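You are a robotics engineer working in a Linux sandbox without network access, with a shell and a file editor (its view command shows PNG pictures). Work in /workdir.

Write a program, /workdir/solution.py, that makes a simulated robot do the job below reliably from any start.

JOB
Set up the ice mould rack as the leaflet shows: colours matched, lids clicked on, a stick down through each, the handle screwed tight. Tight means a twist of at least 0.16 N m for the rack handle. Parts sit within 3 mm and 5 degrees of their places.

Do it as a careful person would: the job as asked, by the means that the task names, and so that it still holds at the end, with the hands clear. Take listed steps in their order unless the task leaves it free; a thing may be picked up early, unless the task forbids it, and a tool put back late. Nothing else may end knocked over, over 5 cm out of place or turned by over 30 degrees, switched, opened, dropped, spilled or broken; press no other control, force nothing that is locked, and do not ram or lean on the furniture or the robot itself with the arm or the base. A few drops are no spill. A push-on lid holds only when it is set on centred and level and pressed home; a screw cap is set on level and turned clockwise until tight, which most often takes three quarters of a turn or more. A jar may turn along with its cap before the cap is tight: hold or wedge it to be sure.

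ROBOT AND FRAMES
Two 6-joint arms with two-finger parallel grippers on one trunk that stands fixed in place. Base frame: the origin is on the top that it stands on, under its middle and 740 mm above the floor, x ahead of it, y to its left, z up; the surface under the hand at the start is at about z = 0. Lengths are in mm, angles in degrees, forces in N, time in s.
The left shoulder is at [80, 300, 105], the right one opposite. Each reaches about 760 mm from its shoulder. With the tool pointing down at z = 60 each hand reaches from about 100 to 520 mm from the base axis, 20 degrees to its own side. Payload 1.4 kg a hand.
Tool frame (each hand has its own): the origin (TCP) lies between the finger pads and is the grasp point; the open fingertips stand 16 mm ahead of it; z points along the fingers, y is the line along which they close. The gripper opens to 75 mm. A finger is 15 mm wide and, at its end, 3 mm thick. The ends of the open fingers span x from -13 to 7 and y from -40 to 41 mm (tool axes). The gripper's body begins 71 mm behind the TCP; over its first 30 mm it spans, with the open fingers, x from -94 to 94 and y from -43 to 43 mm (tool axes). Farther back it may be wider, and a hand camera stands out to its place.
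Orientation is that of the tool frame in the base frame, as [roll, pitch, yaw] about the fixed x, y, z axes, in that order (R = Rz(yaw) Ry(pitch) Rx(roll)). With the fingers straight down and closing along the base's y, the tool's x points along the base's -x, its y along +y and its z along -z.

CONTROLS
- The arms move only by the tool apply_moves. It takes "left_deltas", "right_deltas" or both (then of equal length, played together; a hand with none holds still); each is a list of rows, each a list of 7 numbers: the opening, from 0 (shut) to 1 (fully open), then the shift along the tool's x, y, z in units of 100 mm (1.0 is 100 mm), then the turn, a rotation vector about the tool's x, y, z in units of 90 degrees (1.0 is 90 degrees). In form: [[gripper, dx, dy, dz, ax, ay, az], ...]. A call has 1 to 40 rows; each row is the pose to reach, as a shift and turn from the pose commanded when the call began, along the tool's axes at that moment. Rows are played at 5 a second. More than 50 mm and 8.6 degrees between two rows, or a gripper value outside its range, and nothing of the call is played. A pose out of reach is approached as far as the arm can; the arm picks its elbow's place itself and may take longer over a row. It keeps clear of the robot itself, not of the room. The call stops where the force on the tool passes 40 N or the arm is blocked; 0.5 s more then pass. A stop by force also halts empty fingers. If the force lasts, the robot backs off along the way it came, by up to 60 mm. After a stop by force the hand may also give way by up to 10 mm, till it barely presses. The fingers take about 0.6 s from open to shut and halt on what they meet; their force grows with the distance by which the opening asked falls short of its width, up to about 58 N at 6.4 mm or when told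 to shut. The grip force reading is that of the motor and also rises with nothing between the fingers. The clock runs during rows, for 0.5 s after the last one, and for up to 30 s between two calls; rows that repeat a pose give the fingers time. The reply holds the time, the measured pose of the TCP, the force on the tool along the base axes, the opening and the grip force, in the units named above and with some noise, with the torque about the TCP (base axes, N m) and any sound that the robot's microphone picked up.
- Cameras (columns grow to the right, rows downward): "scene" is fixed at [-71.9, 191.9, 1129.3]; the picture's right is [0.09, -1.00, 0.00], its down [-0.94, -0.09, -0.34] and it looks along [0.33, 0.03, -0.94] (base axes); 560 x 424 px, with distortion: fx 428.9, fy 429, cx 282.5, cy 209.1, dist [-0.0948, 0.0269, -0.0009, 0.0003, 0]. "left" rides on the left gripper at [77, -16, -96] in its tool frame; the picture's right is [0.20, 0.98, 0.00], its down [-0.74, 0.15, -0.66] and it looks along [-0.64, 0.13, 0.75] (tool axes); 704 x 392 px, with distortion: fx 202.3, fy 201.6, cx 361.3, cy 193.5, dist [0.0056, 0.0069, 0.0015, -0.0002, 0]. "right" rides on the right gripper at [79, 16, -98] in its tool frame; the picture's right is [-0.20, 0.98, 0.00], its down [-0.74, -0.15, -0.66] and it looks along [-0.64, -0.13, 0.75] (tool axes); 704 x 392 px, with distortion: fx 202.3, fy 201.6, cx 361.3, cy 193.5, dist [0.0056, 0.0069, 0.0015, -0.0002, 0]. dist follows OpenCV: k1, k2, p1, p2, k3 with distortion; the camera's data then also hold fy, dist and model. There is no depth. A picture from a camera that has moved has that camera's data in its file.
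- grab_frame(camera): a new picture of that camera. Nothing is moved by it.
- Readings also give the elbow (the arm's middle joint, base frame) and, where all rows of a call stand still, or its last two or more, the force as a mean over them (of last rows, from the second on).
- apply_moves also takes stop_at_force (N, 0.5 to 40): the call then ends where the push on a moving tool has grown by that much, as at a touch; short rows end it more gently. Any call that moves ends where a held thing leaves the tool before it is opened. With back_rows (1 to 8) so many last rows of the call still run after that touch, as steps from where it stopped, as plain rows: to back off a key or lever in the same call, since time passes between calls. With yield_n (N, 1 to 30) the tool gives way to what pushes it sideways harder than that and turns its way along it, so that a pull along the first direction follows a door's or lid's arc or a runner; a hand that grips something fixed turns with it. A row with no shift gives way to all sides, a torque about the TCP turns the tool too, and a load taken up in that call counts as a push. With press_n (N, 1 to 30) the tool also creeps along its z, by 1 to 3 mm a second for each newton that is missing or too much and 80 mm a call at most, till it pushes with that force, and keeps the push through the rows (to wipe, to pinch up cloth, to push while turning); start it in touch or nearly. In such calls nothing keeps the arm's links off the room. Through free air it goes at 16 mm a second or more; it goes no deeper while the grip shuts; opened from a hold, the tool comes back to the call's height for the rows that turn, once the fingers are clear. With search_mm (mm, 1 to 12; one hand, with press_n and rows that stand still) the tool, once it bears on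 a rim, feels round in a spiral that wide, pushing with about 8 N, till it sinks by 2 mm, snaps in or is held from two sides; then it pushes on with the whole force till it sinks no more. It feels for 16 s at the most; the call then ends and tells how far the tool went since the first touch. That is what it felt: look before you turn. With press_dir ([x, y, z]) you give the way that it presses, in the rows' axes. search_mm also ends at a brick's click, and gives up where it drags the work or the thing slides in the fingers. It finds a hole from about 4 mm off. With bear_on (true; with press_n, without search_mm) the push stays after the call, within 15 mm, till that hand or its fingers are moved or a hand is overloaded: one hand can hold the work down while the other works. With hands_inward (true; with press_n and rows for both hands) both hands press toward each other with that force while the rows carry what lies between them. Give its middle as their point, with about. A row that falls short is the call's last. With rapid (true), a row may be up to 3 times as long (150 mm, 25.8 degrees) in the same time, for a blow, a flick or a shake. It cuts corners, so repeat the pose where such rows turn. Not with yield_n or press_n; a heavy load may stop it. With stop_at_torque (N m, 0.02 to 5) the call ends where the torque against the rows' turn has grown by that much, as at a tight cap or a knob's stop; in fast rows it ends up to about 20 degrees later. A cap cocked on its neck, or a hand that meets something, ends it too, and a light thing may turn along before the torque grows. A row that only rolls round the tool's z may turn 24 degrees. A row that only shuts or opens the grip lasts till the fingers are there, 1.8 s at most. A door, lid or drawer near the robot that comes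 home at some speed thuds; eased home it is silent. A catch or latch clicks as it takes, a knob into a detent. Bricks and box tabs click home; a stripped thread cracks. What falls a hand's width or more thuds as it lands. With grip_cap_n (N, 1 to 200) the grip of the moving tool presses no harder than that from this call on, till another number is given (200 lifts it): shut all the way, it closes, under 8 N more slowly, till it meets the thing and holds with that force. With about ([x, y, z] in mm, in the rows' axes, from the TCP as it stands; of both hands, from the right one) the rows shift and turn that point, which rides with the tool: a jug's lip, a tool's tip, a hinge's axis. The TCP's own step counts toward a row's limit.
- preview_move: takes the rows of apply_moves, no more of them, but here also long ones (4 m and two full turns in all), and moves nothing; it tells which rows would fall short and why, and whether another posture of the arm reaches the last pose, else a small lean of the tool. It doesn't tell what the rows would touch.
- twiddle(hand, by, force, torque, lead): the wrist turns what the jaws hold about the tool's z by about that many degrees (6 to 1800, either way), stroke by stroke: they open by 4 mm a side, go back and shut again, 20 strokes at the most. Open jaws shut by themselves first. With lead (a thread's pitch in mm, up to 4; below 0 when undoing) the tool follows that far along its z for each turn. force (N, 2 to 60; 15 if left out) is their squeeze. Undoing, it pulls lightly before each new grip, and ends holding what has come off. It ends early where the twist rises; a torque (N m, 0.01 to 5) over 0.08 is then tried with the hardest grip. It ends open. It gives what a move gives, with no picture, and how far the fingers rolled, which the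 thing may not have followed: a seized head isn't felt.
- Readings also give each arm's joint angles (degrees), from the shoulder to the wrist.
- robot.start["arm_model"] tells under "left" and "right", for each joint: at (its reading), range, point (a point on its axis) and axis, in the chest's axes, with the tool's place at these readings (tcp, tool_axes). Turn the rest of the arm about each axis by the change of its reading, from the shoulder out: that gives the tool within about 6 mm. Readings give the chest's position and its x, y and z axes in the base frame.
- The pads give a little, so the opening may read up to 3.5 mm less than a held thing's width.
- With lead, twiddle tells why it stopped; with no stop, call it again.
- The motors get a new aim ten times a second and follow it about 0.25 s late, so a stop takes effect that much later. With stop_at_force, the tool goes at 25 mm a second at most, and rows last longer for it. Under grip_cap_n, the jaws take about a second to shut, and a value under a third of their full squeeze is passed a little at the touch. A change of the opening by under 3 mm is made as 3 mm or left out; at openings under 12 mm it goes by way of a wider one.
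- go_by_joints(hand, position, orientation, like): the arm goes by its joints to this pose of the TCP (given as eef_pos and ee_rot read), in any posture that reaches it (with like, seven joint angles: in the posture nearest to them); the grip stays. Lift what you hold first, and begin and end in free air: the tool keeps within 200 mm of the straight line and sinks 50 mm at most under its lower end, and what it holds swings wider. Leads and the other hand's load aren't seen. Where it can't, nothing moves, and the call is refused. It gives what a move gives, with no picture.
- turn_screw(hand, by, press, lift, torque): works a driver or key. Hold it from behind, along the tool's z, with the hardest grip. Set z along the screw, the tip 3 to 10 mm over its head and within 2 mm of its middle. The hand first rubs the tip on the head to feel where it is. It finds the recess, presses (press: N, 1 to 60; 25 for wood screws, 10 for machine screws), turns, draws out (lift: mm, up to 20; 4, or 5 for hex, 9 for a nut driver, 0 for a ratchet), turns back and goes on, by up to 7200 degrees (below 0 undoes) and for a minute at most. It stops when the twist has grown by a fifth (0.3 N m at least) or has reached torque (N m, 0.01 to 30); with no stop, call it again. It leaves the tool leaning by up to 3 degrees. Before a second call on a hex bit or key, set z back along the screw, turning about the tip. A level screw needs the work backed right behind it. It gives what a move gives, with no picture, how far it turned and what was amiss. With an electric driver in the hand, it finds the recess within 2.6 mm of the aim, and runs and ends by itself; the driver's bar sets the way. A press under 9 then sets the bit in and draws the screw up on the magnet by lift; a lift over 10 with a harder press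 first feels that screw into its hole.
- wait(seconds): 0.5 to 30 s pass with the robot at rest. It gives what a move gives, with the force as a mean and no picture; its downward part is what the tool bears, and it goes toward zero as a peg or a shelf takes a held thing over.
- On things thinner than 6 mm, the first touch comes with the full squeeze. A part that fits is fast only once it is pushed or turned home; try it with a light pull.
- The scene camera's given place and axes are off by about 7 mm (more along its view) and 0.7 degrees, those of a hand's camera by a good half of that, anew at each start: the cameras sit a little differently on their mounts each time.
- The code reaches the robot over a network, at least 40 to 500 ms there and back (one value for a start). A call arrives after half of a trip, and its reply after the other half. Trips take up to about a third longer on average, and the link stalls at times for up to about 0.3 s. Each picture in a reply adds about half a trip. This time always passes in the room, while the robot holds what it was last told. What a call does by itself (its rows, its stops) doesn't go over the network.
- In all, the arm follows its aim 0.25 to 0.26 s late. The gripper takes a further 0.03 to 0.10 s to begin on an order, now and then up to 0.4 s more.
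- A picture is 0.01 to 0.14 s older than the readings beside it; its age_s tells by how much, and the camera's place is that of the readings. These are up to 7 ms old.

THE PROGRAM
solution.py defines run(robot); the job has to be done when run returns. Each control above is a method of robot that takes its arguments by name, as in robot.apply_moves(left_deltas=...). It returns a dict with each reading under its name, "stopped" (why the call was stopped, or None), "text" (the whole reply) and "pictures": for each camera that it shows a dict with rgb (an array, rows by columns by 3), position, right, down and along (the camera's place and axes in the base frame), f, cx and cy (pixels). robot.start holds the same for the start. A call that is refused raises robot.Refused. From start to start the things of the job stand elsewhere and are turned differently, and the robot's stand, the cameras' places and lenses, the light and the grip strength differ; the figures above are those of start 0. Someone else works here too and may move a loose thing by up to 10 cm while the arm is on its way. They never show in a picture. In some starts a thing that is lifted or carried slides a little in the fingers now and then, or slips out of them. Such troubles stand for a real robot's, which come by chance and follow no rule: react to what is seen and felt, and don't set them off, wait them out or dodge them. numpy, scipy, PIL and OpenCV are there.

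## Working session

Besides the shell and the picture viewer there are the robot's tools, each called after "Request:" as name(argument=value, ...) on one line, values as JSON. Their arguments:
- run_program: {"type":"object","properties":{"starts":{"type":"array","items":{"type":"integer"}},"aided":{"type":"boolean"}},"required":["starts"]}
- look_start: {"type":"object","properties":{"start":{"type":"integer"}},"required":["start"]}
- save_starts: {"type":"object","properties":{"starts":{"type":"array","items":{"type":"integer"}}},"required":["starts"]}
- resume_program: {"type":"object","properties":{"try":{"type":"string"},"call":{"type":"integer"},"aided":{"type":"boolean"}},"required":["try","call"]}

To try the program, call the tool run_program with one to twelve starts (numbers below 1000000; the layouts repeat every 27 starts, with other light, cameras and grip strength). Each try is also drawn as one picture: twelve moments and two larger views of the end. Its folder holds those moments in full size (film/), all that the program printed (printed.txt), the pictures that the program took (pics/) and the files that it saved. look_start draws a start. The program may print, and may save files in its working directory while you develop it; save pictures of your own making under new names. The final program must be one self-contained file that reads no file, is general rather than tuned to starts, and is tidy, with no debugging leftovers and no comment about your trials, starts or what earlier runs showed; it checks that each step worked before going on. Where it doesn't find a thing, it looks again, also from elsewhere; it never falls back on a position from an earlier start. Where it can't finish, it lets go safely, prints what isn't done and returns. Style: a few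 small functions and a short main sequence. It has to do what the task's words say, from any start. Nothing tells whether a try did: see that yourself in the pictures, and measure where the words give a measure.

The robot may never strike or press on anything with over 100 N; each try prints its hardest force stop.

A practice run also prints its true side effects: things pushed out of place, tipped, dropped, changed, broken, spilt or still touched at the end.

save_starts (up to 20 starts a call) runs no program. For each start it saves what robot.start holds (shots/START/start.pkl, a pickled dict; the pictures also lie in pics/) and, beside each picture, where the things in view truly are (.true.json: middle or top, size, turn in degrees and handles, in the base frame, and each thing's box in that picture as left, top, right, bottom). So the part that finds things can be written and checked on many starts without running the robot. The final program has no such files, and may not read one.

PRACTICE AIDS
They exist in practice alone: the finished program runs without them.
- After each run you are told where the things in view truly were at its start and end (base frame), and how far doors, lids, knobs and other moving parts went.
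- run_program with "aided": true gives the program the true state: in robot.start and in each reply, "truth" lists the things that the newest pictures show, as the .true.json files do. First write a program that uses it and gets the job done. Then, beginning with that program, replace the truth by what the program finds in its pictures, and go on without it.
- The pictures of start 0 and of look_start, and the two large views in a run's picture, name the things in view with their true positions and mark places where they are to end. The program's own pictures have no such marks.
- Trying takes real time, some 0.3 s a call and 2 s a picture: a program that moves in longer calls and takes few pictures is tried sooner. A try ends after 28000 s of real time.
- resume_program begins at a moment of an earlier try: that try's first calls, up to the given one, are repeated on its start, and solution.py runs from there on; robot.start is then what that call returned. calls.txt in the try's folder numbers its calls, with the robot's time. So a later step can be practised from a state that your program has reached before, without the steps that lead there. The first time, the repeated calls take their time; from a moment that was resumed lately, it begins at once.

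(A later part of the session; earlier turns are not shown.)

```bash
cd /workdir/dev; cat src/n_job.py
```

```text
# ---------------------------------------------------------------- taking a part

def relocate(scene, part, views):
    """Finds the things anew that lie round the place where a loose part was."""
    if isinstance(part, Stick):
        scene.update_holder(views)
    else:
        scene.update_parts(views, [part.colour], part.middle)
    log('relocated', ' | '.join(f'{p} {p.middle.round().astype(int)} t{p.tilt:.0f} {p.score:.2f}' for p in scene.loose() if p.colour == part.colour))


def watch(scene, arm, view):
    """Makes sure that the loose parts near by are still where they were."""
    for part in scene.loose((Mould, Lid, Handle)):
        if part.score > SURE and np.linalg.norm((part.middle - view.tool[:3, 3])[:2]) < 220 and part is not arm.held and not part.checked:
            part.others = Obstacles(scene.solids(part))
            colouring = part.colouring(view)
            if colouring is not None and colouring < 0.1 and all(np.linalg.norm(part.middle - spot) > 20 for spot in scene.doubted):
                scene.doubted.append(part.middle)
                log('gone', part, part.middle, colouring)
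                relocate(scene, part, [view] + scene.look_round(arm, part.middle))
                raise Trouble(f"the {part} seemed to be gone")


def sight(scene, part, view, *options):
    """Fits a loose part to a picture, a stick by way of its holder, and tells how well it matches."""
    if part not in scene.contents(scene.holder):
        return scene.examine(part, [view], *options)
    score = scene.examine(scene.holder, [view])
    log('stick itself', scene.examine(part, [view], None, (3, 2)), gap(scene.holder.place, part.place))
    return score


def check(scene, arm, part, R=None):
    """Looks at a loose part from near by, and all round it if it is not as expected."""
    azimuth = heading(part.middle - arm.base)
    if isinstance(part, Stick) and R is not None:
        R = leaning(azimuth, 10, wrap(heading(part.place[:3, 1]) - azimuth, 180))
    R = leaning(azimuth, 10) if R is None else R
    view, before = scene.look_at(arm, apply(part.place, part.focus * Z), R, part=part), part.place
    part.score = sight(scene, part, view)
    log('check', part, part.middle, part.tilt, part.score)
    if part.score <= 0.5:
        part.place, views = before, [view] + scene.look_round(arm, part.middle)
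        part.score = 0 if isinstance(part, Stick) else scene.examine(part, views)
        log('check again', part, part.middle, part.tilt, part.score)
        if part.score <= 0.65:
            return relocate(scene, part, views)
        view = max(views, key=part.agreement)
    part.checked = True
    part.orient(view)
    scene.table.forget(Obstacles(part.solids()))
    watch(scene, arm, view)


def pick(scene, arm, part, grasp, tool):
    """Takes a part and lifts it."""
    grip, part.checked = inv(tool) @ part.place, False
    scene.go(arm, up(part.rises[0]) @ tool)
    view, before = arm.look(), part.place
    score = sight(scene, part, view, np.minimum(part.freedom(), [4, 4, 1.5, 1.5, 1.5, 4]), (5, 3, 2))
    log('hover', part, gap(before, part.place), score)
    if score < 0.25:
        part.place = before
        if part.colouring(view) is not None:
            raise Trouble(f"the {part} is not where it was")
    tool, out = part.place @ inv(grip), pull(scene, part)
    arm.straight(up(8) @ tool)
    arm.settle(up(8) @ tool)
    arm.straight(up(-2 * isinstance(part, Lid)) @ tool, free=False)
    arm.shut(grasp.squeeze)
    log('shut', arm.width, grasp.width, gap(arm.tool, tool), arm.force)
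    if isinstance(part, Lid) and abs(arm.width + grasp.width - 30.5) < 3.5:
        grip = grip @ pose(spin(Z, 90))
    elif abs(arm.width - grasp.width + 1) > 3.5 or arm.width < 0.6:
        arm.open(grasp.opening)
        arm.straight(up(part.rises[0]) @ arm.tool)
        raise Trouble(f"the {part} was not caught")
    arm.held, arm.grip = part, nudged(np.eye(4), gap(arm.tool, tool) * (1, 0, not isinstance(part, Lid), 0, 1, 0)) @ grip
    if out.any():
        arm.straight(shift(out + 3 * Z) @ tool, free=False)
    arm.straight(shift(out + part.rises[0] * Z) @ tool)


def feel_grip(scene, arm, view):
    """Corrects where the held part sits in the fingers, trying wide turns and slides where a small correction does not fit."""
    part, old = arm.held, arm.grip
    score = scene.examine(part, [view], part.slip, (8, 5, 3, 2), view.tool)
    if score < 0.45:
        fitted = part.place
        part.search(view, view.tool @ pose(spin(Y, np.arange(-40, 41, 2)), np.outer(range(-12, 7, 3), arm.grip[:3, 2])[:, None]).reshape(-1, 4, 4) @ arm.grip)
        wide = scene.examine(part, [view], part.slip, (5, 3, 2), view.tool)
        log('wide', score, wide, gap(np.eye(4), inv(view.tool) @ part.place @ inv(old)))
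        if wide < score + 0.2:
            part.place = fitted
    arm.grip = inv(view.tool) @ part.place
    log('in hand', gap(np.eye(4), arm.grip @ inv(old)), score)


def let_go(arm, place):
    part, arm.held = arm.held, None
    part.place, part.oriented, part.misses = place, False, 0
    arm.push((0, 0, 0), 0)
    arm.open(min(arm.width + 17, 75))
    with suppress(Trouble):
        arm.straight(up(part.rises[0]) @ arm.tool)


def touch_down(scene, arm, tool):
    """Brings the held part down on the table, after a look at the spot."""
    part = arm.held
    watch(scene, arm, scene.look_at(arm, (tool @ arm.grip)[:3, 3], tool[:3, :3], 150))
    scene.go(arm, up(part.rises[0]) @ tool)
    arm.straight(up(-2) @ tool, free=False, mm=7)
    log('touch down', part, (tool @ arm.grip)[:3, 3], gap(arm.tool, tool), arm.force)


def plan_swing(scene, arm):
    """Tool poses that swing round the knob of the held handle while its foot stands on the table, or None."""
    knob, lean, share = apply(arm.grip, KNOB * Z), lean_of(arm.grip), np.linspace(0, 1, 9)
    grips = pinch(KNOB, 0, lean + (-22 - lean) * share) @ shift(-knob)
    spots = np.reshape([spot for spot in free_spots(scene, arm.held, 25) if not spot[2] and spot[0] > 20], (-1, 1, 1, 1, 3))
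    tilts = np.outer((-4, 0, 4), 1 - share) - 4 * share
    tools = (pose(spin(Z, ANY_WAY)[:, None, None] @ spin(Y, tilts), spots) @ grips).reshape(-1, len(share), 4, 4)
    q = arm.joints_for(np.concatenate([tools, up(25) @ tools[:, ::8]], 1))
    tools, q = (column[slack(q).min(1) > 4] for column in (tools, q))
    room = arm.room(q[:, :9:4], scene.obstacles(arm), arm.width).min(1) if len(tools) else np.zeros(1)
    if room.max() < 4:
        return None
    q, ahead = q[:, 0], tools[:, 0, 2, 2]
    cost = 4 * ramp(room, 16, 4) + 99 * (room < 4) + abs(q[:, 4:]).sum(1) / 60 + ramp(q[:, 2], 70, 20) + abs(q[:, 0] - arm.q[0]) / 300 - 6 * ahead
    log('swing', lean, (tools[cost.argmin(), 0] @ arm.grip)[:3, 3], tilt_of(tools[cost.argmin(), 0] @ pose(DOWN)), q[cost.argmin()], room[cost.argmin()])
    return tools[cost.argmin()]


def swing(scene, arm, tools):
    """Stands the handle on the table, swings the loosened fingers round its knob till they hold it from above, and looks how they do."""
    part, knob = arm.held, apply(arm.grip, KNOB * Z)
    touch_down(scene, arm, tools[0])
    arm.push(knob, 5)
    arm.shut(13)
    tools = shift((arm.tool @ arm.grip - tools[0] @ arm.grip)[:3, 3]) @ tools
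    log('stands', apply(arm.tool, arm.grip[:3, 3]), arm.force)
    sunk = 0
    for tool in tools:
        arm.send(along([arm.aim, arm.loaded(arm.joints_for(up(-sunk) @ tool), knob, 7)], 12, 3))
        sunk = (apply(tool, knob) - apply(arm.tool, knob))[2]
        log('   swung', apply(arm.tool, knob) - apply(tool, knob), arm.force, arm.width)
        if sunk > 10:
            break
    arm.shut(part.squeeze)
    standing = arm.tool
    arm.straight(up(25) @ standing)
    view = arm.look()
    x, lean = grid(range(-9, 10, 3), range(-90, 10)).reshape(-1, 2).T
    places = standing @ shift(np.outer(x, X) + knob) @ inv(pinch(KNOB, 0, lean))
    sink = places[:, 2, 3] - 7 * np.hypot(places[:, 0, 2], places[:, 1, 2])
    part.search(view, view.tool @ inv(standing) @ (shift(np.outer(-sink, Z)) @ places)[abs(sink) < 16])
    log('found', lean_of(inv(view.tool) @ part.place), apply(inv(view.tool) @ part.place, 105 * Z))
    score = scene.examine(part, [view], [2, 0.7, 0.4, 1, 1, 1], (3, 2, 2), view.tool)
    arm.grip = inv(view.tool) @ part.place
    log('fitted', lean_of(arm.grip), apply(arm.grip, 105 * Z), arm.grip[:3, 3], score)


def upright(scene, arm):
    """Gets the knob of the held handle into the fingers from above. One that keeps missing the stud is stood on the table and looked at again."""
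    part = arm.held
    for again in (part.misses % 3 == 2, False):
        if -76 < lean_of(arm.grip) < 30 and (again or not part.goes_home(arm.grip, arm.width)) and (tools := plan_swing(scene, arm)) is not None:
            swing(scene, arm, tools)


# ---------------------------------------------------------------- putting a part in the rack

FACE = 18  # the steps of a stroke from one of the knob's ten faces to the next
GIVE = 1.5  # how far a part that has been fed onto something reads below it


def track_rack(scene, arm, view):
    """Corrects where the rack is, and looks round for it if it is not there."""
    old = scene.rack.place
    score = scene.examine(scene.rack, [view])
    log('rack', gap(old, scene.rack.place), score)
    if score < 0.3:
        tops = [80 * (hole in scene.seated(Lid)) or 74 * (hole in scene.seated(Mould)) for hole in range(6)]
        views = scene.look_round(arm, scene.rack.middle)
        scene.move(scene.rack, max((search_rack(view, tops) for view in views), key=lambda found: found[0])[1])
        scene.examine(scene.rack, views)
        raise Trouble("the rack has been moved")


def hover(scene, arm, tool):
    """Brings the held part over the place of its release; a stick so that the camera has its foot against the plain top of the lid."""
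    over = up(arm.held.rises[1]) @ tool
    if isinstance(arm.held, Stick):
        foot, eye = apply(over, [arm.grip[:3, 3], arm.mount()[:3, 3]])
        back = (foot - eye) * (1, 1, 0) * (foot[2] - Lid.seat - Lid.rim[1]) / (foot - eye)[2]
        for side in np.array([-17, 17]) * arm.side * (-1) ** arm.held.misses:
            with suppress(NoWay):
                return scene.go(arm, shift(back + side * unit(over[:3, 1] * (1, 1, 0))) @ over)
    scene.go(arm, over)


def aim_at(scene, arm, hole, tool):
    """Brings the held part over a hole, looks at both, and gives the tool's pose for the part's release there."""
    part, grip = arm.held, arm.grip
    turned = scene.rack.place[:3, :3].T @ (tool @ grip)[:3, :3]
    hover(scene, arm, tool)
    view = arm.look()
    old = scene.rack.place
    score = scene.examine(scene.rack, [view], [3, 3, 0.01, 0.01, 0.01, 0.7], (4, 3, 2))
    log('rack near', gap(old, scene.rack.place), score)
    if score < 0.3:
        raise Trouble("the rack is not where it was")
    feel_grip(scene, arm, view)
    if np.linalg.norm(gap(grip, arm.grip)[3:]) > 8:
        raise Trouble(f"the {part} has turned in the fingers")
    spot = scene.rack.seat_for(part, hole, part.release)[:3, 3]
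    if isinstance(part, Stick):
        lid = scene.seated(Lid)[hole]
        if scene.examine(lid, [view], [1.5, 1.5, 0.3, 1, 1, 0.01], (4, 3, 2)) > 0.4:
            log('slot', apply(lid.place, lid.height * Z) - spot, lid.tilt)
            spot[:2] = apply(lid.place, lid.height * Z)[:2]
    log('truly', part.middle, truths(part.middle))
    return pose(scene.rack.place[:3, :3] @ turned, spot + (part.misses > 1) * DICE.normal(0, (1.2, 1.2, 0))) @ inv(arm.grip)


def foot_height(arm):
    return (arm.tool @ arm.grip)[2, 3]


def feed(arm, tool, touch, end):
    """Lines the held part's foot up over the height at which it may touch, and lowers it step by step. Tells whether it has got to the end."""
    foot, spot = arm.grip[:3, 3], (tool @ arm.grip)[:3, 3]
    aim, last = up(-spot[2]) @ tool, np.inf
    arm.straight(up(touch + 13) @ aim)
    arm.settle(up(touch + 13) @ aim, foot)
    for height in np.arange(touch + 7, end - 9, -5):
        arm.straight(up(height) @ aim, free=False)
        log('   fed', height, apply(arm.tool, foot) - spot * (1, 1, 0), arm.force)
        if foot_height(arm) < end or foot_height(arm) > max(last - 2.6, height + 4):
            break
        last = foot_height(arm)
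        if last > touch + 1:
            aim = shift(0.7 * (spot - apply(arm.tool, foot)) * (1, 1, 0)) @ aim
    return foot_height(arm) < end


def landed(arm, level):
    """Corrects how far the held part's foot is from the camera, now that it bears on something this high."""
    ray, off = unit(arm.grip[:3, 3] - arm.mount()[:3, 3]), level - GIVE - foot_height(arm)
    log('landed', foot_height(arm), off, arm.force)
    arm.grip = shift(ray * np.clip(off / min(arm.tool[2, :3] @ ray, -0.3), -5, 5)) @ arm.grip


def put_mould(scene, arm, tool):
    if not feed(arm, tool, Rack.centre, Rack.centre - 8):
        return False
    arm.straight(tool, free=False, mm=7)
    return foot_height(arm) < Mould.release + 6


def hook(scene, arm, tool):
    """Tilts the held lid, hooks its skirt over the mould's rim, and levels it."""
    foot = apply(tool, arm.grip[:3, 3])
    stages = ((14, 6, 20), (14, 6, 8), (14, -3.5, 7), (0, -2.5, 4), (0, 0, -2))
    ways = np.array([[shift(foot + aside * way + rise * Z) @ pose(spin(np.cross(Z, way), tilt)) @ shift(-foot) @ tool for tilt, aside, rise in stages]
                     for way in circle(1, n=8)])
    q = arm.joints_for(ways[:, :3])
    under = [mould for mould in scene.seated(Mould).values() if np.linalg.norm((mould.middle - foot)[:2]) < 10]
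    spare = np.minimum(slack(q), arm.room(q, scene.obstacles(arm, *under), arm.width) + 3).min(1)
    if spare.max() < 0.5:
        return feed(arm, tool, Lid.seat + 4, Lid.seat)
    first, *rest = ways[(np.minimum(spare, 5) + DICE.uniform(0, 1, len(ways)) - 9 * (spare < 0.5)).argmax()]
    arm.straight(first)
    arm.settle(first, arm.grip[:3, 3])
    for T in rest:
        arm.straight(T, free=False, mm=4)
    log('hooked', apply(arm.tool, arm.grip[:3, 3]) - foot, arm.force, spare.round())


def put_lid(scene, arm, tool):
    """Sets a lid on its mould and presses it till it clicks."""
    foot, arm.heard = arm.grip[:3, 3], ""
    hook(scene, arm, tool)
    for newtons in range(8, 39, 6):
        if "snap" in arm.heard or arm.force[2] > 33 or foot_height(arm) > Lid.seat + 5:
            break
        arm.push(foot, newtons)
    log('pressed', newtons, apply(arm.tool, foot) - apply(tool, foot), arm.force)
    return "snap" in arm.heard


def put_stick(scene, arm, tool):
    """Feeds a stick into its slot, and lets it slide down till the fingers shut on nothing above it."""
    if not feed(arm, tool, Lid.seat + Lid.height, Stick.release + 5):
        if foot_height(arm) > Lid.seat + Lid.height - 6:
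            landed(arm, Lid.seat + Lid.height - 1)
        return False
    opening = arm.width + 15
    for _ in range(5):
        arm.open(opening)
        arm.straight(up(max(Stick.seat + Stick.height + 20 - arm.tool[2, 3], 0)) @ arm.tool)
        arm.shut(arm.squeeze)
        log('slid', arm.width)
        if arm.width < 0.6:
            break
        arm.straight(up(-12) @ arm.tool, free=False)
    return True


def stroke(arm, tool, knob):
    """The joint angles, two degrees apart, of the longest clockwise stroke about the knob that passes this tool pose; and where it does."""
    axis = shift(*apply(tool, knob)[:2], 0)
    q = arm.joints_for(axis @ pose(spin(Z, np.arange(180, -181, -2))) @ inv(axis) @ tool)
    free = np.r_[(slack(q[:-1]) > 2) & (abs(np.diff(q, axis=0)).max(1) < 12) & (arm.own_room(q[:-1], 46) > 6), False]
    first = last = 90
    while free[last + 1] and last < 144:
        last += 1
    while first and free[first - 1] and last - first < 90:
        first -= 1
    log('strokes', first, last)
    return q[first:last + 1], 90 - first


def tighten(arm, tool):
    """Screws the handle down stroke by stroke, bearing on it so that the rack stays put. Tells whether it has got tight."""
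    knob = apply(arm.grip, KNOB * Z)
    q, at = stroke(arm, tool, knob)
    turned = careful = snug = 0
    for _ in range(40):
        twist = 0
        with suppress(Trouble):
            while at < len(q) - 1 and twist < TIGHT and snug < 30:
                step = min(1 if turned < careful else 6, len(q) - 1 - at)
                at, turned = at + step, turned + 2 * step
                arm.send(along([arm.aim, arm.loaded(q[at] + np.clip(8 * (q[at] - arm.q), -arm.PLAY, arm.PLAY), knob, 9)], 25, 7))
                twist = arm.reply[arm.hand + "_ft_torque"][2]
                careful, snug = turned + 30 if twist > 0.16 else careful, snug + 2 * step if twist > 0.24 else 0
                if twist > 0.16 or at == len(q) - 1:
                    log('turn', turned, twist, rotvec(arm.tool[:3, :3] @ arm.tool_at(arm.aim)[:3, :3].T)[2], apply(arm.tool, knob) - apply(tool, knob), arm.force, arm.width)
        tight, snug = twist >= TIGHT or snug >= 30, 0
        if (tight and turned > 360) or turned > 2500:
            return tight
        arm.push(knob, 0)
        arm.open(46)
        back = at % FACE if at >= FACE else 0
        arm.follow(q[back:at + 1:3][::-1], free=False)
        arm.shut(Handle.squeeze)
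        at = back
        if arm.width < 20:
            raise Trouble("the handle has not stayed on the stud")
    return False


def put_handle(scene, arm, tool):
    """Feels the rack's height with the handle's socket, sets that on the stud, and screws it tight."""
    feed(arm, shift(22 * scene.rack.place[:3, 1]) @ tool, Rack.centre, Rack.centre - 10)
    landed(arm, Rack.centre)
    arm.straight(up(22) @ arm.tool)
    tool = aim_at(scene, arm, 6, tool)
    feed(arm, tool, Rack.stud_top, Handle.seat + 1)
    log('on stud', foot_height(arm), truths(scene.rack.middle))
    if abs(foot_height(arm) + GIVE - Handle.release) > 2.8:
        return False
    arm.held.tight = tighten(arm, up(foot_height(arm) - Handle.release) @ tool)
    return True


def confirm(scene, arm, part):
    """Makes sure by sight that a mould or a lid is where it has been put in the rack."""
    def shown(views):
        seat, score = part.place, scene.examine(part, views, [1.5, 1.5, 2, 1, 1, 0.01])
        log('PLACED', part, part.hole, gap(seat, part.place), score, truths(part.middle))
        part.place = seat
        return score > 0.5
    if not isinstance(part, Plastic):
        return log('PLACED', part, part.hole)
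    if not shown([scene.look_at(arm, apply(part.place, part.height * Z), arm.tool[:3, :3])]) and not shown(views := scene.look_round(arm, part.middle)):
        part.hole = None
        relocate(scene, part, views)
        raise Trouble(f"the {part} is not in its place")


def deliver(scene, arm, wanted):
    """Puts the held part in the rack, or on the table for another grip."""
    part = arm.held
    if type(part) is scene.due() is Handle and arm.width > 20 and np.isfinite(home_costs(scene, part, [6])[0, scene.workers.index(arm), 0]):
        upright(scene, arm)
    hole, tool = destination(scene, arm, wanted)
    if hole is not None:
        view = scene.look_at(arm, (scene.rack.middle + scene.rack.seat_for(part, hole, 48)[:3, 3]) / 2, tool[:3, :3], 140)
        track_rack(scene, arm, view)
    else:
        view = arm.look()
    feel_grip(scene, arm, view)
    hole, tool = destination(scene, arm, hole)
    log('deliver', part, hole, arm.joints_for(tool))
    if hole is None:
        touch_down(scene, arm, tool)
        return let_go(arm, tool @ arm.grip)
    tool = aim_at(scene, arm, hole, tool)
    if not {Mould: put_mould, Lid: put_lid, Stick: put_stick, Handle: put_handle}[type(part)](scene, arm, tool):
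        part.misses += 1
        arm.straight(up(part.release + part.rises[1] - foot_height(arm)) @ arm.tool)
        raise Trouble(f"the {part} did not go in")
    part.hole = hole
    let_go(arm, up(part.seat - part.release) @ tool @ arm.grip)
    confirm(scene, arm, part)


# ---------------------------------------------------------------- the job

def look_again(scene):
    """Looks over all the table for the parts that are missing."""
    scene.sweeps += 1
    views = [view for arm in scene.workers for view in sweep(scene, arm, DICE.uniform(-15, 15))]
    scene.update_parts(views, (PURPLE, ORANGE, GREEN, STEEL))
    log('swept', ' | '.join(f'{p} {p.middle.round().astype(int)} t{p.tilt:.0f} {p.score:.2f}' for p in scene.loose(scene.due())))


def advance(scene):
    """Takes one step toward having the parts that are due in the rack, after taking out a handle that lies in it."""
    wanted = [part for part in scene.loose(Handle) if pull(scene, part).any()] or [part for part in scene.loose(scene.due()) if scene.free_holes(part)]
    sure = [part for part in wanted if part.score > SURE or part.checked]
    unchecked = sorted((part for part in wanted if not part.checked and part.looks < 3), key=lambda part: part.looks - part.score)
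    way = choose(scene, sure) if sure else None
    if way is None and unchecked:
        part = unchecked[0]
        part.looks += 1
        return check(scene, sorted(scene.workers, key=lambda arm: np.linalg.norm(part.middle - arm.base))[-(part.looks == 2)], part)
    if way is None:
        log('no way', *[f'{p} {p.middle}' for p in sure])
        return look_again(scene)
    part, arm, grasp, hole = way
    log('choose', part, part.middle, part.tilt, arm.hand, part.grasps.index(grasp), hole)
    tool = reach(scene, arm, part, part.place, part.rises[0], [grasp])[1][0]
    part.failures.append(tool)
    arm.opening = grasp.opening
    if part.checked:
        pick(scene, arm, part, grasp, tool)
        deliver(scene, arm, hole)
    else:
        check(scene, arm, part, tool[:3, :3])
        part.failures.pop()


def recover(scene):
    """Makes sure of what the hands hold after something has gone wrong."""
    for arm in scene.workers:
        if arm.held:
            width = arm.width
            arm.shut(arm.squeeze)
            log('recover', width, arm.width)
            if arm.width < 0.6:
                part, arm.held = arm.held, None
                scene.things.remove(part)
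                spot = arm.tool[:3, 3]
                log('LOST', part, spot)
                scene.update_parts(scene.look_round(arm, spot), [part.colour], spot)


def assemble(scene):
    """Puts all the parts in the rack, in the leaflet's order."""
    done = vain = 0
    while scene.due() and vain < 24 and scene.sweeps < 4:
        checkpoint(scene)
        try:
            holding = [arm for arm in scene.workers if arm.held]
            deliver(scene, holding[0], None) if holding else advance(scene)
        except Trouble as trouble:
            log('TROUBLE', trouble)
            vain += 1
            with suppress(Trouble):
                recover(scene)
        vain += 1
        if done < (count := len(scene.things) - len(scene.loose(Thing))):
            done, vain, scene.sweeps = count, 0, 0


def retire(scene):
    """Leaves what a hand still holds on the table, takes the hands clear, and tells what is not done."""
    for arm in scene.workers:
        with suppress(Trouble):
            if arm.held:
                tool = destination(scene, arm, None, home=False)[1]
                touch_down(scene, arm, tool)
                let_go(arm, tool @ arm.grip)
        with suppress(Trouble):
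            scene.park(arm)
    missing = [f"{count - len(scene.seated(kind))} x {kind.__name__.lower()}" for kind, count in JOB.items() if len(scene.seated(kind)) < count]
    missing += ["tightening the handle" for handle in scene.seated(Handle).values() if not handle.tight]
    print("Not done: " + ", ".join(missing) if missing else "The rack is set up.")
```

```bash
cd /workdir/dev; cat src/d_arm.py src/e_plan.py src/m_ways.py
```

```text
# ---------------------------------------------------------------- moving

class Trouble(Exception):
    """A step has not worked."""


class NoWay(Trouble):
    """A move has not been begun."""


def steps(start, end, mm, degrees):
    """Joint angles from start (left out) to end, so close together that the tool moves by this much at most."""
    tools = forward(0, np.linspace(start, end, 9))
    shifts = np.linalg.norm(np.diff(tools[:, :3, 3], axis=0), axis=1)
    turns = np.degrees(np.linalg.norm(np.diff(tools[:, :3, :3], axis=0), axis=(1, 2))) / 2 ** 0.5
    return np.linspace(start, end, 2 + int(8 * max(shifts.max() / mm, turns.max() / degrees)))[1:]


def along(points, mm, degrees):
    return np.vstack([steps(start, end, mm, degrees) for start, end in zip(points, points[1:])])


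class Arm(ArmModel):
    """One arm with its hand. Poses are true ones; joint angles are those that are read."""

    PLAY = np.array([0.2, 0.48, 0.4, 0.28, 0.28, 0.25])  # how far friction keeps each joint behind its aim
    STIFFNESS = np.radians([80, 80, 80, 10, 10, 10]) * 1000  # N mm for each degree that a joint is off its aim

    def __init__(self, robot, hand):
        self.robot, self.hand, self.side = robot, hand, 1 if hand == "left" else -1
        start = self.read_pose(robot.start)
        super().__init__((60, 300 * self.side, 105), start, inv(start) @ camera_pose(robot.start["pictures"][hand]))
        self.heard = ""
        self.read(robot.start)
        self.rest = self.joints_for(self.over(50 if hand == "left" else -25, 290, 230, 23))
        self.aim, self.trust, self.opening = self.q.copy(), np.ones(6), 75.0
        self.wood, self.casts = np.ones(1), []  # how warm the table has looked to its camera, and how the greys have
        self.held = self.grip = None  # the part in the fingers, and its pose in the tool's axes
        self.squeeze = 10

    def read_pose(self, reply):
        roll, pitch, yaw = reply[self.hand + "_ee_rot"]
        return pose(spin(Z, yaw) @ spin(Y, pitch) @ spin(X, roll), reply[self.hand + "_eef_pos"])

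    def read(self, reply):
        self.reply, self.q = reply, inverse(self.base, self.read_pose(reply))
        self.width, self.force = reply[self.hand + "_grip_width"], np.array(reply[self.hand + "_wrist_force"])
        self.heard += "".join(line for line in reply["text"].splitlines() if "heard" in line)

    @property
    def tool(self):
        return self.tool_at(self.q)

    @property
    def carried(self):
        return None if self.held is None else moved_balls(self.grip, self.held.balls)

    def look(self):
        if self.held:
            self.held.place = self.tool @ self.grip
        return View(self.robot.grab_frame(camera=self.hand)["pictures"][self.hand], self)

    def send(self, aims, **options):
        """Plays rows that take the joints' aims through these angles."""
        for some in np.split(aims, range(40, len(aims), 40)):
            rows = [[self.opening / 75, *gap(forward(0, self.aim), T) / np.repeat([100, 90], 3)] for T in forward(0, some)]
            self.read(self.robot.apply_moves(**{self.hand + "_deltas": np.array(rows).tolist()}, **options))
            self.aim = some[-1].copy()
            if self.reply["stopped"] or "short by" in self.reply["text"]:
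                self.aim, self.trust = self.q.copy(), np.zeros(6)
                raise Trouble(self.reply["stopped"] or "the arm fell short")

    def follow(self, path, free=True):
        """Takes the joints through these angles, with their aims leading by the play."""
        lead, aims = np.clip(self.aim - self.q, -self.PLAY, self.PLAY), [self.aim]
        for last, q in zip([self.q, *path], path):
            lead = np.clip(lead + 8 * (q - last), -self.PLAY, self.PLAY)
            aims.append(q + lead)
        before = self.q
        self.send(along(aims, 40, 7.5))
        if free:
            settled = (abs(self.q - before) > 2) & (abs(lead) == self.PLAY)
            self.aim -= settled * (1 - 0.8 * self.trust) * (self.aim - self.q - lead)
            self.trust[settled] = 1

    def straight(self, T, free=True, mm=12):
        """Takes the tool along a straight line to T."""
        step = gap(self.tool, T)
        count = 1 + int(max(np.linalg.norm(step[:3]) / mm, np.linalg.norm(step[3:]) / 6))
        path = self.joints_for(np.array([nudged(self.tool, step * part) for part in np.linspace(0, 1, count + 1)[1:]]))
        if slack(path).min() < -1:
            raise NoWay("the way is out of reach")
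        self.follow(path, free)

    def settle(self, T, point=(0, 0, 0), within=1.0):
        """Corrects the joints till this point of the tool is where T has it."""
        goal = self.joints_for(T)
        for attempt in range(6):
            if np.linalg.norm(apply(self.tool, point) - apply(T, point)) < within * (1 + attempt / 8) and abs(goal - self.q).max() < 0.6:
                break
            beyond = np.where(abs(goal - self.q) > 0.1, goal + 0.8 * self.PLAY * np.sign(goal - self.q), self.q)
            self.send(along([self.aim, beyond, beyond, goal], 40, 7.5))
            self.aim += np.clip(0.5 * (self.q - goal), -0.2, 0.2)

    def loaded(self, q, point, newtons, twist=0.0):
        """The aims with which this point of the tool bears down so hard at q, and twists clockwise with so many N m."""
        tools = self.tool_at(q + 0.01 * np.eye(7, 6))
        lifts = apply(tools, [point])[:, 0, 2]
        turns = np.radians([rotvec(T[:3, :3] @ tools[6, :3, :3].T)[2] for T in tools[:6]])
        return q - (newtons * (lifts[:6] - lifts[6]) + 1000 * twist * turns) / np.radians(0.01) / self.STIFFNESS

    def push(self, point, newtons, twist=0.0):
        self.send(along([self.aim, self.loaded(self.q, point, newtons, twist)], 25, 5))

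    def open(self, width):
        self.opening = float(width)
        self.send(self.aim[None])

    def shut(self, newtons):
        self.opening, self.squeeze = 0.0, newtons
        self.send(np.tile(self.aim, (3, 1)), grip_cap_n=newtons)

    def balls(self, q, opening, carried=None):
        """The hand, the forearm and what is carried, as rows of balls for each set of joint angles."""
        joints, tool = self.links_at(q)
        finger = FINGER + (0, opening / 2, 0, 0)
        hand = [CAMERA * (1, -self.side, 1, 1), BODY, finger, finger * (1, -1, 1, 1)] + ([] if carried is None else [carried])
        links = np.stack([joints[n] + (joints[n + 1] - joints[n]) * part for n, part in ((2, 0.5), (2, 0), (1, 0.75), (1, 0.5), (1, 0.25), (1, 0))], -2)
        return np.concatenate([moved_balls(tool, np.vstack(hand)), np.insert(links, 3, 45, -1)], -2)

    def own_room(self, q, opening):
        """How far the hand keeps from where the robot stops it short of the mast, the arm's own base and its upper arm."""
        joints, tool = chain(self.base * Z, q)
        finger = GUARD[:3] + (0, opening / 2, 0, 0)
        balls = moved_balls(tool, np.r_[finger, finger * (1, -1, 1, 1), GUARD[3:] * (1, self.side, 1, 1)])
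        centres, (shoulder, elbow) = balls[..., :3], joints[:2, ..., None, :]
        part = np.clip(((centres - shoulder) * (elbow - shoulder)).sum(-1, keepdims=True) / UPPER ** 2, 0, 1)
        upper = np.linalg.norm(centres - shoulder - part * (elbow - shoulder), axis=-1) - 30 + 33 * part[..., 0]
        foot, post, mast = (np.linalg.norm(centres - np.clip(centres, middle - corner, middle + corner), axis=-1)
                            for middle, corner in np.array([(0 * Z, (21, 86, 54)), (0 * Z, 51 * Z), (self.base * (-1, -1, 0), 30 * Z)]))
        return (np.min([upper, foot, post - 25, mast - 44], 0) - balls[..., 3]).min(-1)

    def room(self, q, obstacles, opening, carried=None):
        return np.minimum(obstacles.clearance(self.balls(q, opening, carried)), self.own_room(q, opening) - 5)

    def solids(self):
        """The arm at rest, as the other one has to mind it."""
        joints, tool = self.links_at(self.rest)
        links = [link_solid(start, end, 48) for start, end in zip(joints, joints[1:])]
        base = [(shift(*self.base[:2], 0), solid) for solid in ((0, 0, 52, 52, 0, 70), (0, 0, 46, 46, 70, 150))]
        return links + base + [(tool, (85, 35, 25, 25, -200, -55)), (tool, (30, 40, 25, 5, -55, 18))]

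    def over(self, azimuth, radius, z, tilt=0.0, roll=0.0, side=0.0):
        """A tool pose, told from the arm's own base."""
        return pose(leaning(azimuth, tilt, roll, side), (*self.base[:2], z) + spin(Z, azimuth) @ (radius * X))

    def waypoints(self, ends):
        """Postures that lift the hand from both ends of a way, and high ones between them."""
        lifted = [shift(T[:3, 3] + rise * Z - back * T[:3, 2]) @ pose(spin(spin(Z, q[0]) @ Y, -lean) @ T[:3, :3]) for q, T in zip(ends, self.tool_at(ends))
                  for rise, back in ((25, 0), (0, 35), (55, 0), (20, 60), (90, 0), (130, 0)) for lean in (0, 12, 24)]
        high = [np.r_[q[0], self.joints_for(self.over(0, radius, 235, tilt))[1:5], q[5]]
                for q in np.linspace(*ends, 4) for radius, tilt in ((210, 18), (290, 24), (420, 42))]
        return np.vstack([self.joints_for(np.array(lifted)), high])

    def route(self, goal, obstacles, wary):
        """Joint angles to pass on a way to the goal, or None. Where wary, the way keeps well clear of the obstacles; else more ways are tried."""
        carried, opening = self.carried, max(self.width, self.opening)
        ends = np.array([self.q, goal])
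        rooms, places = self.room(ends, obstacles, opening, carried), forward(0, ends)[:, :3, 3]

        def clear(q):
            away = np.linalg.norm(forward(0, q)[:, None, :3, 3] - places, axis=-1)
            needed = (np.minimum(rooms, 6) - 1.5 + (0.08 if wary else 0.04) * away).min(1)
            return self.room(q, obstacles, opening, carried) >= np.minimum(needed, 14 if wary else 8)
        nodes = self.waypoints(ends)
        if not wary:
            nodes = np.r_[nodes, nodes + DICE.normal(0, 8, nodes.shape), nodes + DICE.normal(0, 20, nodes.shape)]
        nodes = np.r_[ends, nodes[(slack(nodes) > 1.5) & clear(nodes)]]
        lengths = np.linalg.norm((nodes[:, None] - nodes) * (1, 1, 1, 0.7, 0.7, 0.4), axis=-1) + 3
        proven = np.zeros(lengths.shape, bool)
        for _ in range(700):
            ahead, path = dijkstra(lengths, indices=1, return_predecessors=True)[1], [0]
            while path[-1] > 1 or len(path) == 1:
                path.append(ahead[path[-1]])
            if path[-1] != 1:
                return None
            for a, b in zip(path, path[1:]):
                q = steps(nodes[a], nodes[b], 14, 6)
                proven[a, b] = proven[a, b] or all(clear(q[n::3]).all() for n in range(min(3, len(q))))
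                if not proven[a, b]:
                    lengths[a, b] = lengths[b, a] = np.inf
                    break
            else:
                return list(nodes[path[1:]])
        return None

    def travel(self, T, obstacles):
        """Takes the tool to T through free air."""
        goal = self.joints_for(T)
        points = slack(goal) > 0 and (self.route(goal, obstacles, True) or self.route(goal, obstacles, False))
        if not points:
            raise NoWay("there is no clear way")
        path = np.vstack([np.r_[steps(start, end, 30, 6.5), [end]] for start, end in zip([self.q, *points], points)])
        self.follow(path)
        if abs(self.q - goal).max() > 1.5:
            self.send(np.tile(self.aim, (3, 1)))
        if abs(gap(self.tool, T) / np.repeat([20, 5], 3)).max() > 1:
            raise Trouble("the arm did not get there")


# ---------------------------------------------------------------- choosing grips

class Grasp:
    """A way to hold a part: the tool's pose in the part's axes, which may be turned about the part's upright."""

    def __init__(self, tool, turns, width, opening, squeeze, cost=0.0):
        self.turns, self.width, self.opening, self.squeeze, self.cost = turns, width, opening, squeeze, cost
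        self.tools = pose(spin(Z, np.array(turns))) @ tool


def pinch(height, depth, lean, turn=0):
    """A tool pose that has this point of a part's upright so deep between the fingers, which lean about their closing line."""
    return pose(spin(Z, turn) @ spin(Y, lean) @ DOWN, height * Z) @ up(-depth)


def lean_of(grip):
    return np.degrees(np.arctan2(grip[0, 2], -grip[2, 2]))


ANY_WAY, EITHER_WAY = np.arange(0, 360, 11.25), (0, 180)
NO_GRASP = Grasp(np.eye(4), [0], 0, 0, 0, np.inf)


def accesses(arm, grasps, place, moves, obstacles, failures=()):
    """For each grasp of a part at this place: the cost of its best tool pose that can also make these shifts, and that pose."""
    which = np.concatenate([[n] * len(grasp.tools) for n, grasp in enumerate(grasps)])
    tools = place @ np.concatenate([grasp.tools for grasp in grasps])
    q = arm.joints_for(pose(p=moves)[:, None] @ tools)
    leeway = 0 if arm.held is None else 1.5  # a part that is in the hand has to go somewhere
    spare, room = slack(q).min(0) + leeway, np.full(len(tools), -1.0)
    for opening in {grasp.opening for grasp in grasps}:
        some = (spare > 2) & np.array([grasps[n].opening == opening for n in which])
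        if some.any():
            room[some] = arm.room(q[:, some], obstacles, opening).min(0) + leeway
    q = q[0]
    cost = 4 * ramp(room, 12, 1.5) ** 2 + 2 * ramp(spare, 8, 2) + ramp(q[:, 2], 60, 30) + abs(q[:, 4:]).sum(1) / 200
    cost[room < 1.5] = np.inf
    unlike = np.linalg.norm((tools[:, None] - np.reshape(failures, (-1, 4, 4)))[..., :3, :] * (1, 1, 1, 0.02), axis=(2, 3))
    cost += np.where((unlike < 0.3).sum(1) < 2, 2 * (unlike < 0.6).sum(1), np.inf)
    best = [np.flatnonzero(which == n)[cost[which == n].argmin()] for n in range(len(grasps))]
    return cost[best] + [grasp.cost / 2 for grasp in grasps], tools[best]


def viewpoints(arm, point, R, obstacles, distance, part=None):
    """Free tool poses, the best first, that are turned about like R and have a point well in the camera's view, and a part there unhidden."""
    azimuth = heading(point - arm.base)
    roll = np.clip(wrap(heading(R[:, 1]) - azimuth - 90), -105, 105)
    turns = np.array([spin(spin(Z, azimuth) @ Y, -lean) @ R for lean in (0, 10, 20)]
                     + [leaning(azimuth, tilt, one) for one in (roll, roll / 2, 0, 80, -80) for tilt in (0, 10, 20, 30, 40, 50)])
    tools = np.concatenate([pose(turns, point - turns @ (0.15 * ahead, 0, ahead)) for ahead in (distance, 0.75 * distance, 1.5 * distance)])
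    q = arm.joints_for(tools)
    room = arm.room(q, obstacles, max(arm.opening, arm.width), arm.carried)
    cost = 8 * ramp(room, 16, 0) + 3 * ramp(tools[:, 2, 3], 100, 60) + 8 * (slack(q) < 3) + np.add.outer(range(3), np.arange(len(turns)) / 20).ravel()
    tools, cost = tools[cost < 8], cost[cost < 8]
    if part is not None:
        corners = apply(part.place, part.pieces[0][::5])
        cost += [6 * part.others.hide(corners, eye).mean() for eye in (tools @ arm.mount())[:, :3, 3]]
    return tools[np.argsort(cost)]


# ---------------------------------------------------------------- what to take next, and where to put it

STOP = 5.0  # the cost of setting a part down on its way


def pull(scene, part):
    """The shift that draws a lying handle out from under the rack's top plate; none for other parts."""
    if not isinstance(part, Handle) or part.tilt < 45:
        return np.zeros(3)
    shifts = np.outer(range(0, 120, 5), unit(part.place[:3, 2] * (1, 1, 0)))
    room = Obstacles(scene.rack.solids()).clearance(moved_balls(pose(p=shifts + 20 * Z) @ part.place, part.balls))
    return shifts[np.argmax(room > 4)] * (room[0] < -6)


def reach(scene, arm, part, place, rise, grasps=None):
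    """For each grasp of a part at this place, its cost and its best tool pose."""
    moves = np.outer((0, 0.5, 1), rise * Z)
    if place is part.place and (out := pull(scene, part)).any():
        moves = np.r_[moves, moves + out]
    under = [mould for mould in scene.seated(Mould).values() if isinstance(part, Lid) and np.linalg.norm((mould.place - place)[:2, 3]) < 10]
    return accesses(arm, grasps or part.grasps, place, moves, scene.obstacles(arm, part, *under), part.failures)


def grasp_costs(scene, part, places):
    """The costs of each grasp by each arm for a part at each of these places."""
    return np.array([[reach(scene, arm, part, place, part.rises[0])[0] for arm in scene.workers] for place in places])


def homes(scene, part, holes):
    return [scene.rack.seat_for(part, hole, part.release) for hole in holes]


def home_costs(scene, part, holes):
    return np.array([[reach(scene, arm, part, place, part.rises[1], part.home_grasps)[0] for arm in scene.workers] for place in homes(scene, part, holes)])


def free_spots(scene, part, radius):
    spots = scene.table.spots(Obstacles(scene.solids(part) + [solid for arm in scene.arms for solid in arm.solids()[3:5]]), radius)
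    return [spot for spot in spots if 190 < np.linalg.norm((spot - scene.nearest_arm(spot).base)[:2]) < 480]


def stops(scene, part):
    """Places on the table where a part can be set down for another grip, and the cost of getting it home from each."""
    places = [place for spot in free_spots(scene, part, 42)[:14] for place in part.rests(spot, heading(spot - scene.nearest_arm(spot).base))]
    around = Obstacles(scene.solids(part), scene.table)
    places = [place for place in places if around.clearance(moved_balls(up(20) @ place, part.balls)) > 8
              and scene.table.flat(apply(place, np.outer(np.linspace(-10, part.height + 10, 9), Z)))]
    if not places:
        return [], np.zeros((0, len(scene.workers), len(part.grasps))), np.zeros(0)
    costs = grasp_costs(scene, part, places)
    home = onward = home_costs(scene, part, scene.free_holes(part)).min(0)
    for _ in range(2):
        rest = STOP + (costs + onward).min((1, 2))
        onward = np.minimum(home, (costs + rest[:, None, None]).min(0))
    return places, costs, rest


def choose(scene, parts):
    """The part to take next, with the arm, the grasp and the hole for it. Holes that will be hard to get at later come first."""
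    holes, kind = sorted({hole for part in parts for hole in scene.free_holes(part)}), type(parts[0])
    seats = [kind(scene.rack.seat_for(parts[0], hole, kind.seat)) for hole in holes]
    later = copy(scene)
    later.things = [thing for thing in scene.things if thing not in parts] + seats
    take, take_later = (np.array([grasp_costs(one, part, [part.place])[0] for part in parts]) for one in (scene, later))
    home, home_later = (np.array([home_costs(one, seat, [hole])[0] for seat, hole in zip(seats, holes)]) for one in (scene, later))
    loss = np.minimum(home_later, home + 6).clip(0, 99) - home.clip(0, 99)
    unfit = np.array([[0 if hole in part.holes() else np.inf for hole in holes] for part in parts])[..., None, None]
    ways = []
    for n, m in zip(*linear_sum_assignment(np.minimum((take_later[:, None] + home + loss / 2 + unfit).min((2, 3)), 30))):
        total = take[n] + home[m] + unfit[n, m]
        arm, grasp = np.unravel_index(total.argmin(), total.shape)
        if np.isfinite(total.min()) and kind is scene.due():
            wait = take[n, arm, grasp] - take_later[n, arm, grasp] - loss[m, arm, grasp] - 0.2 * home[m, arm, grasp]
            ways.append((wait + 0.3 * take[n, arm, grasp] - 2 * parts[n].checked, n, arm, grasp, holes[m]))
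    for n in np.argsort(take.min((1, 2))):
        if not ways:
            _, costs, rest = stops(scene, parts[n])
            total = take[n] + (costs + rest[:, None, None]).min(0, initial=np.inf)
            ways += [(0, n, *np.unravel_index(total.argmin(), total.shape), None)] * int(np.isfinite(total.min()))
    if not ways:
        return None
    _, n, arm, grasp, hole = min(ways)
    return parts[n], scene.workers[arm], parts[n].grasps[grasp], hole


def destination(scene, arm, wanted, home=True):
    """Where the held part is to go: a hole, the wanted one if it can, or None for the table; and the tool's pose there."""
    part = arm.held
    holes = scene.free_holes(part) if home and type(part) is scene.due() and part.goes_home(arm.grip, arm.width) else []
    grasp = [Grasp(inv(arm.grip), part.grasps[0].turns, arm.width, arm.width + 16, arm.squeeze)]
    ways = [(*reach(scene, arm, part, place, part.rises[1], grasp), 3 * (hole != wanted), hole) for hole, place in zip(holes, homes(scene, part, holes))]
    if part.misses >= part.patience or not any(np.isfinite(way[0]) for way in ways):
        places, _, rest = stops(scene, part)
        ways += [(*reach(scene, arm, part, place, part.rises[0], grasp), min(more, 99) - 50, None) for place, more in zip(places, rest)]
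    cost, tools, _, hole = min(ways, key=lambda way: way[0] + way[2], default=[np.inf] * 4)
    if not np.isfinite(cost):
        raise Trouble(f"the {part} cannot be put anywhere with this grip")
    return hole, tools[0]
```

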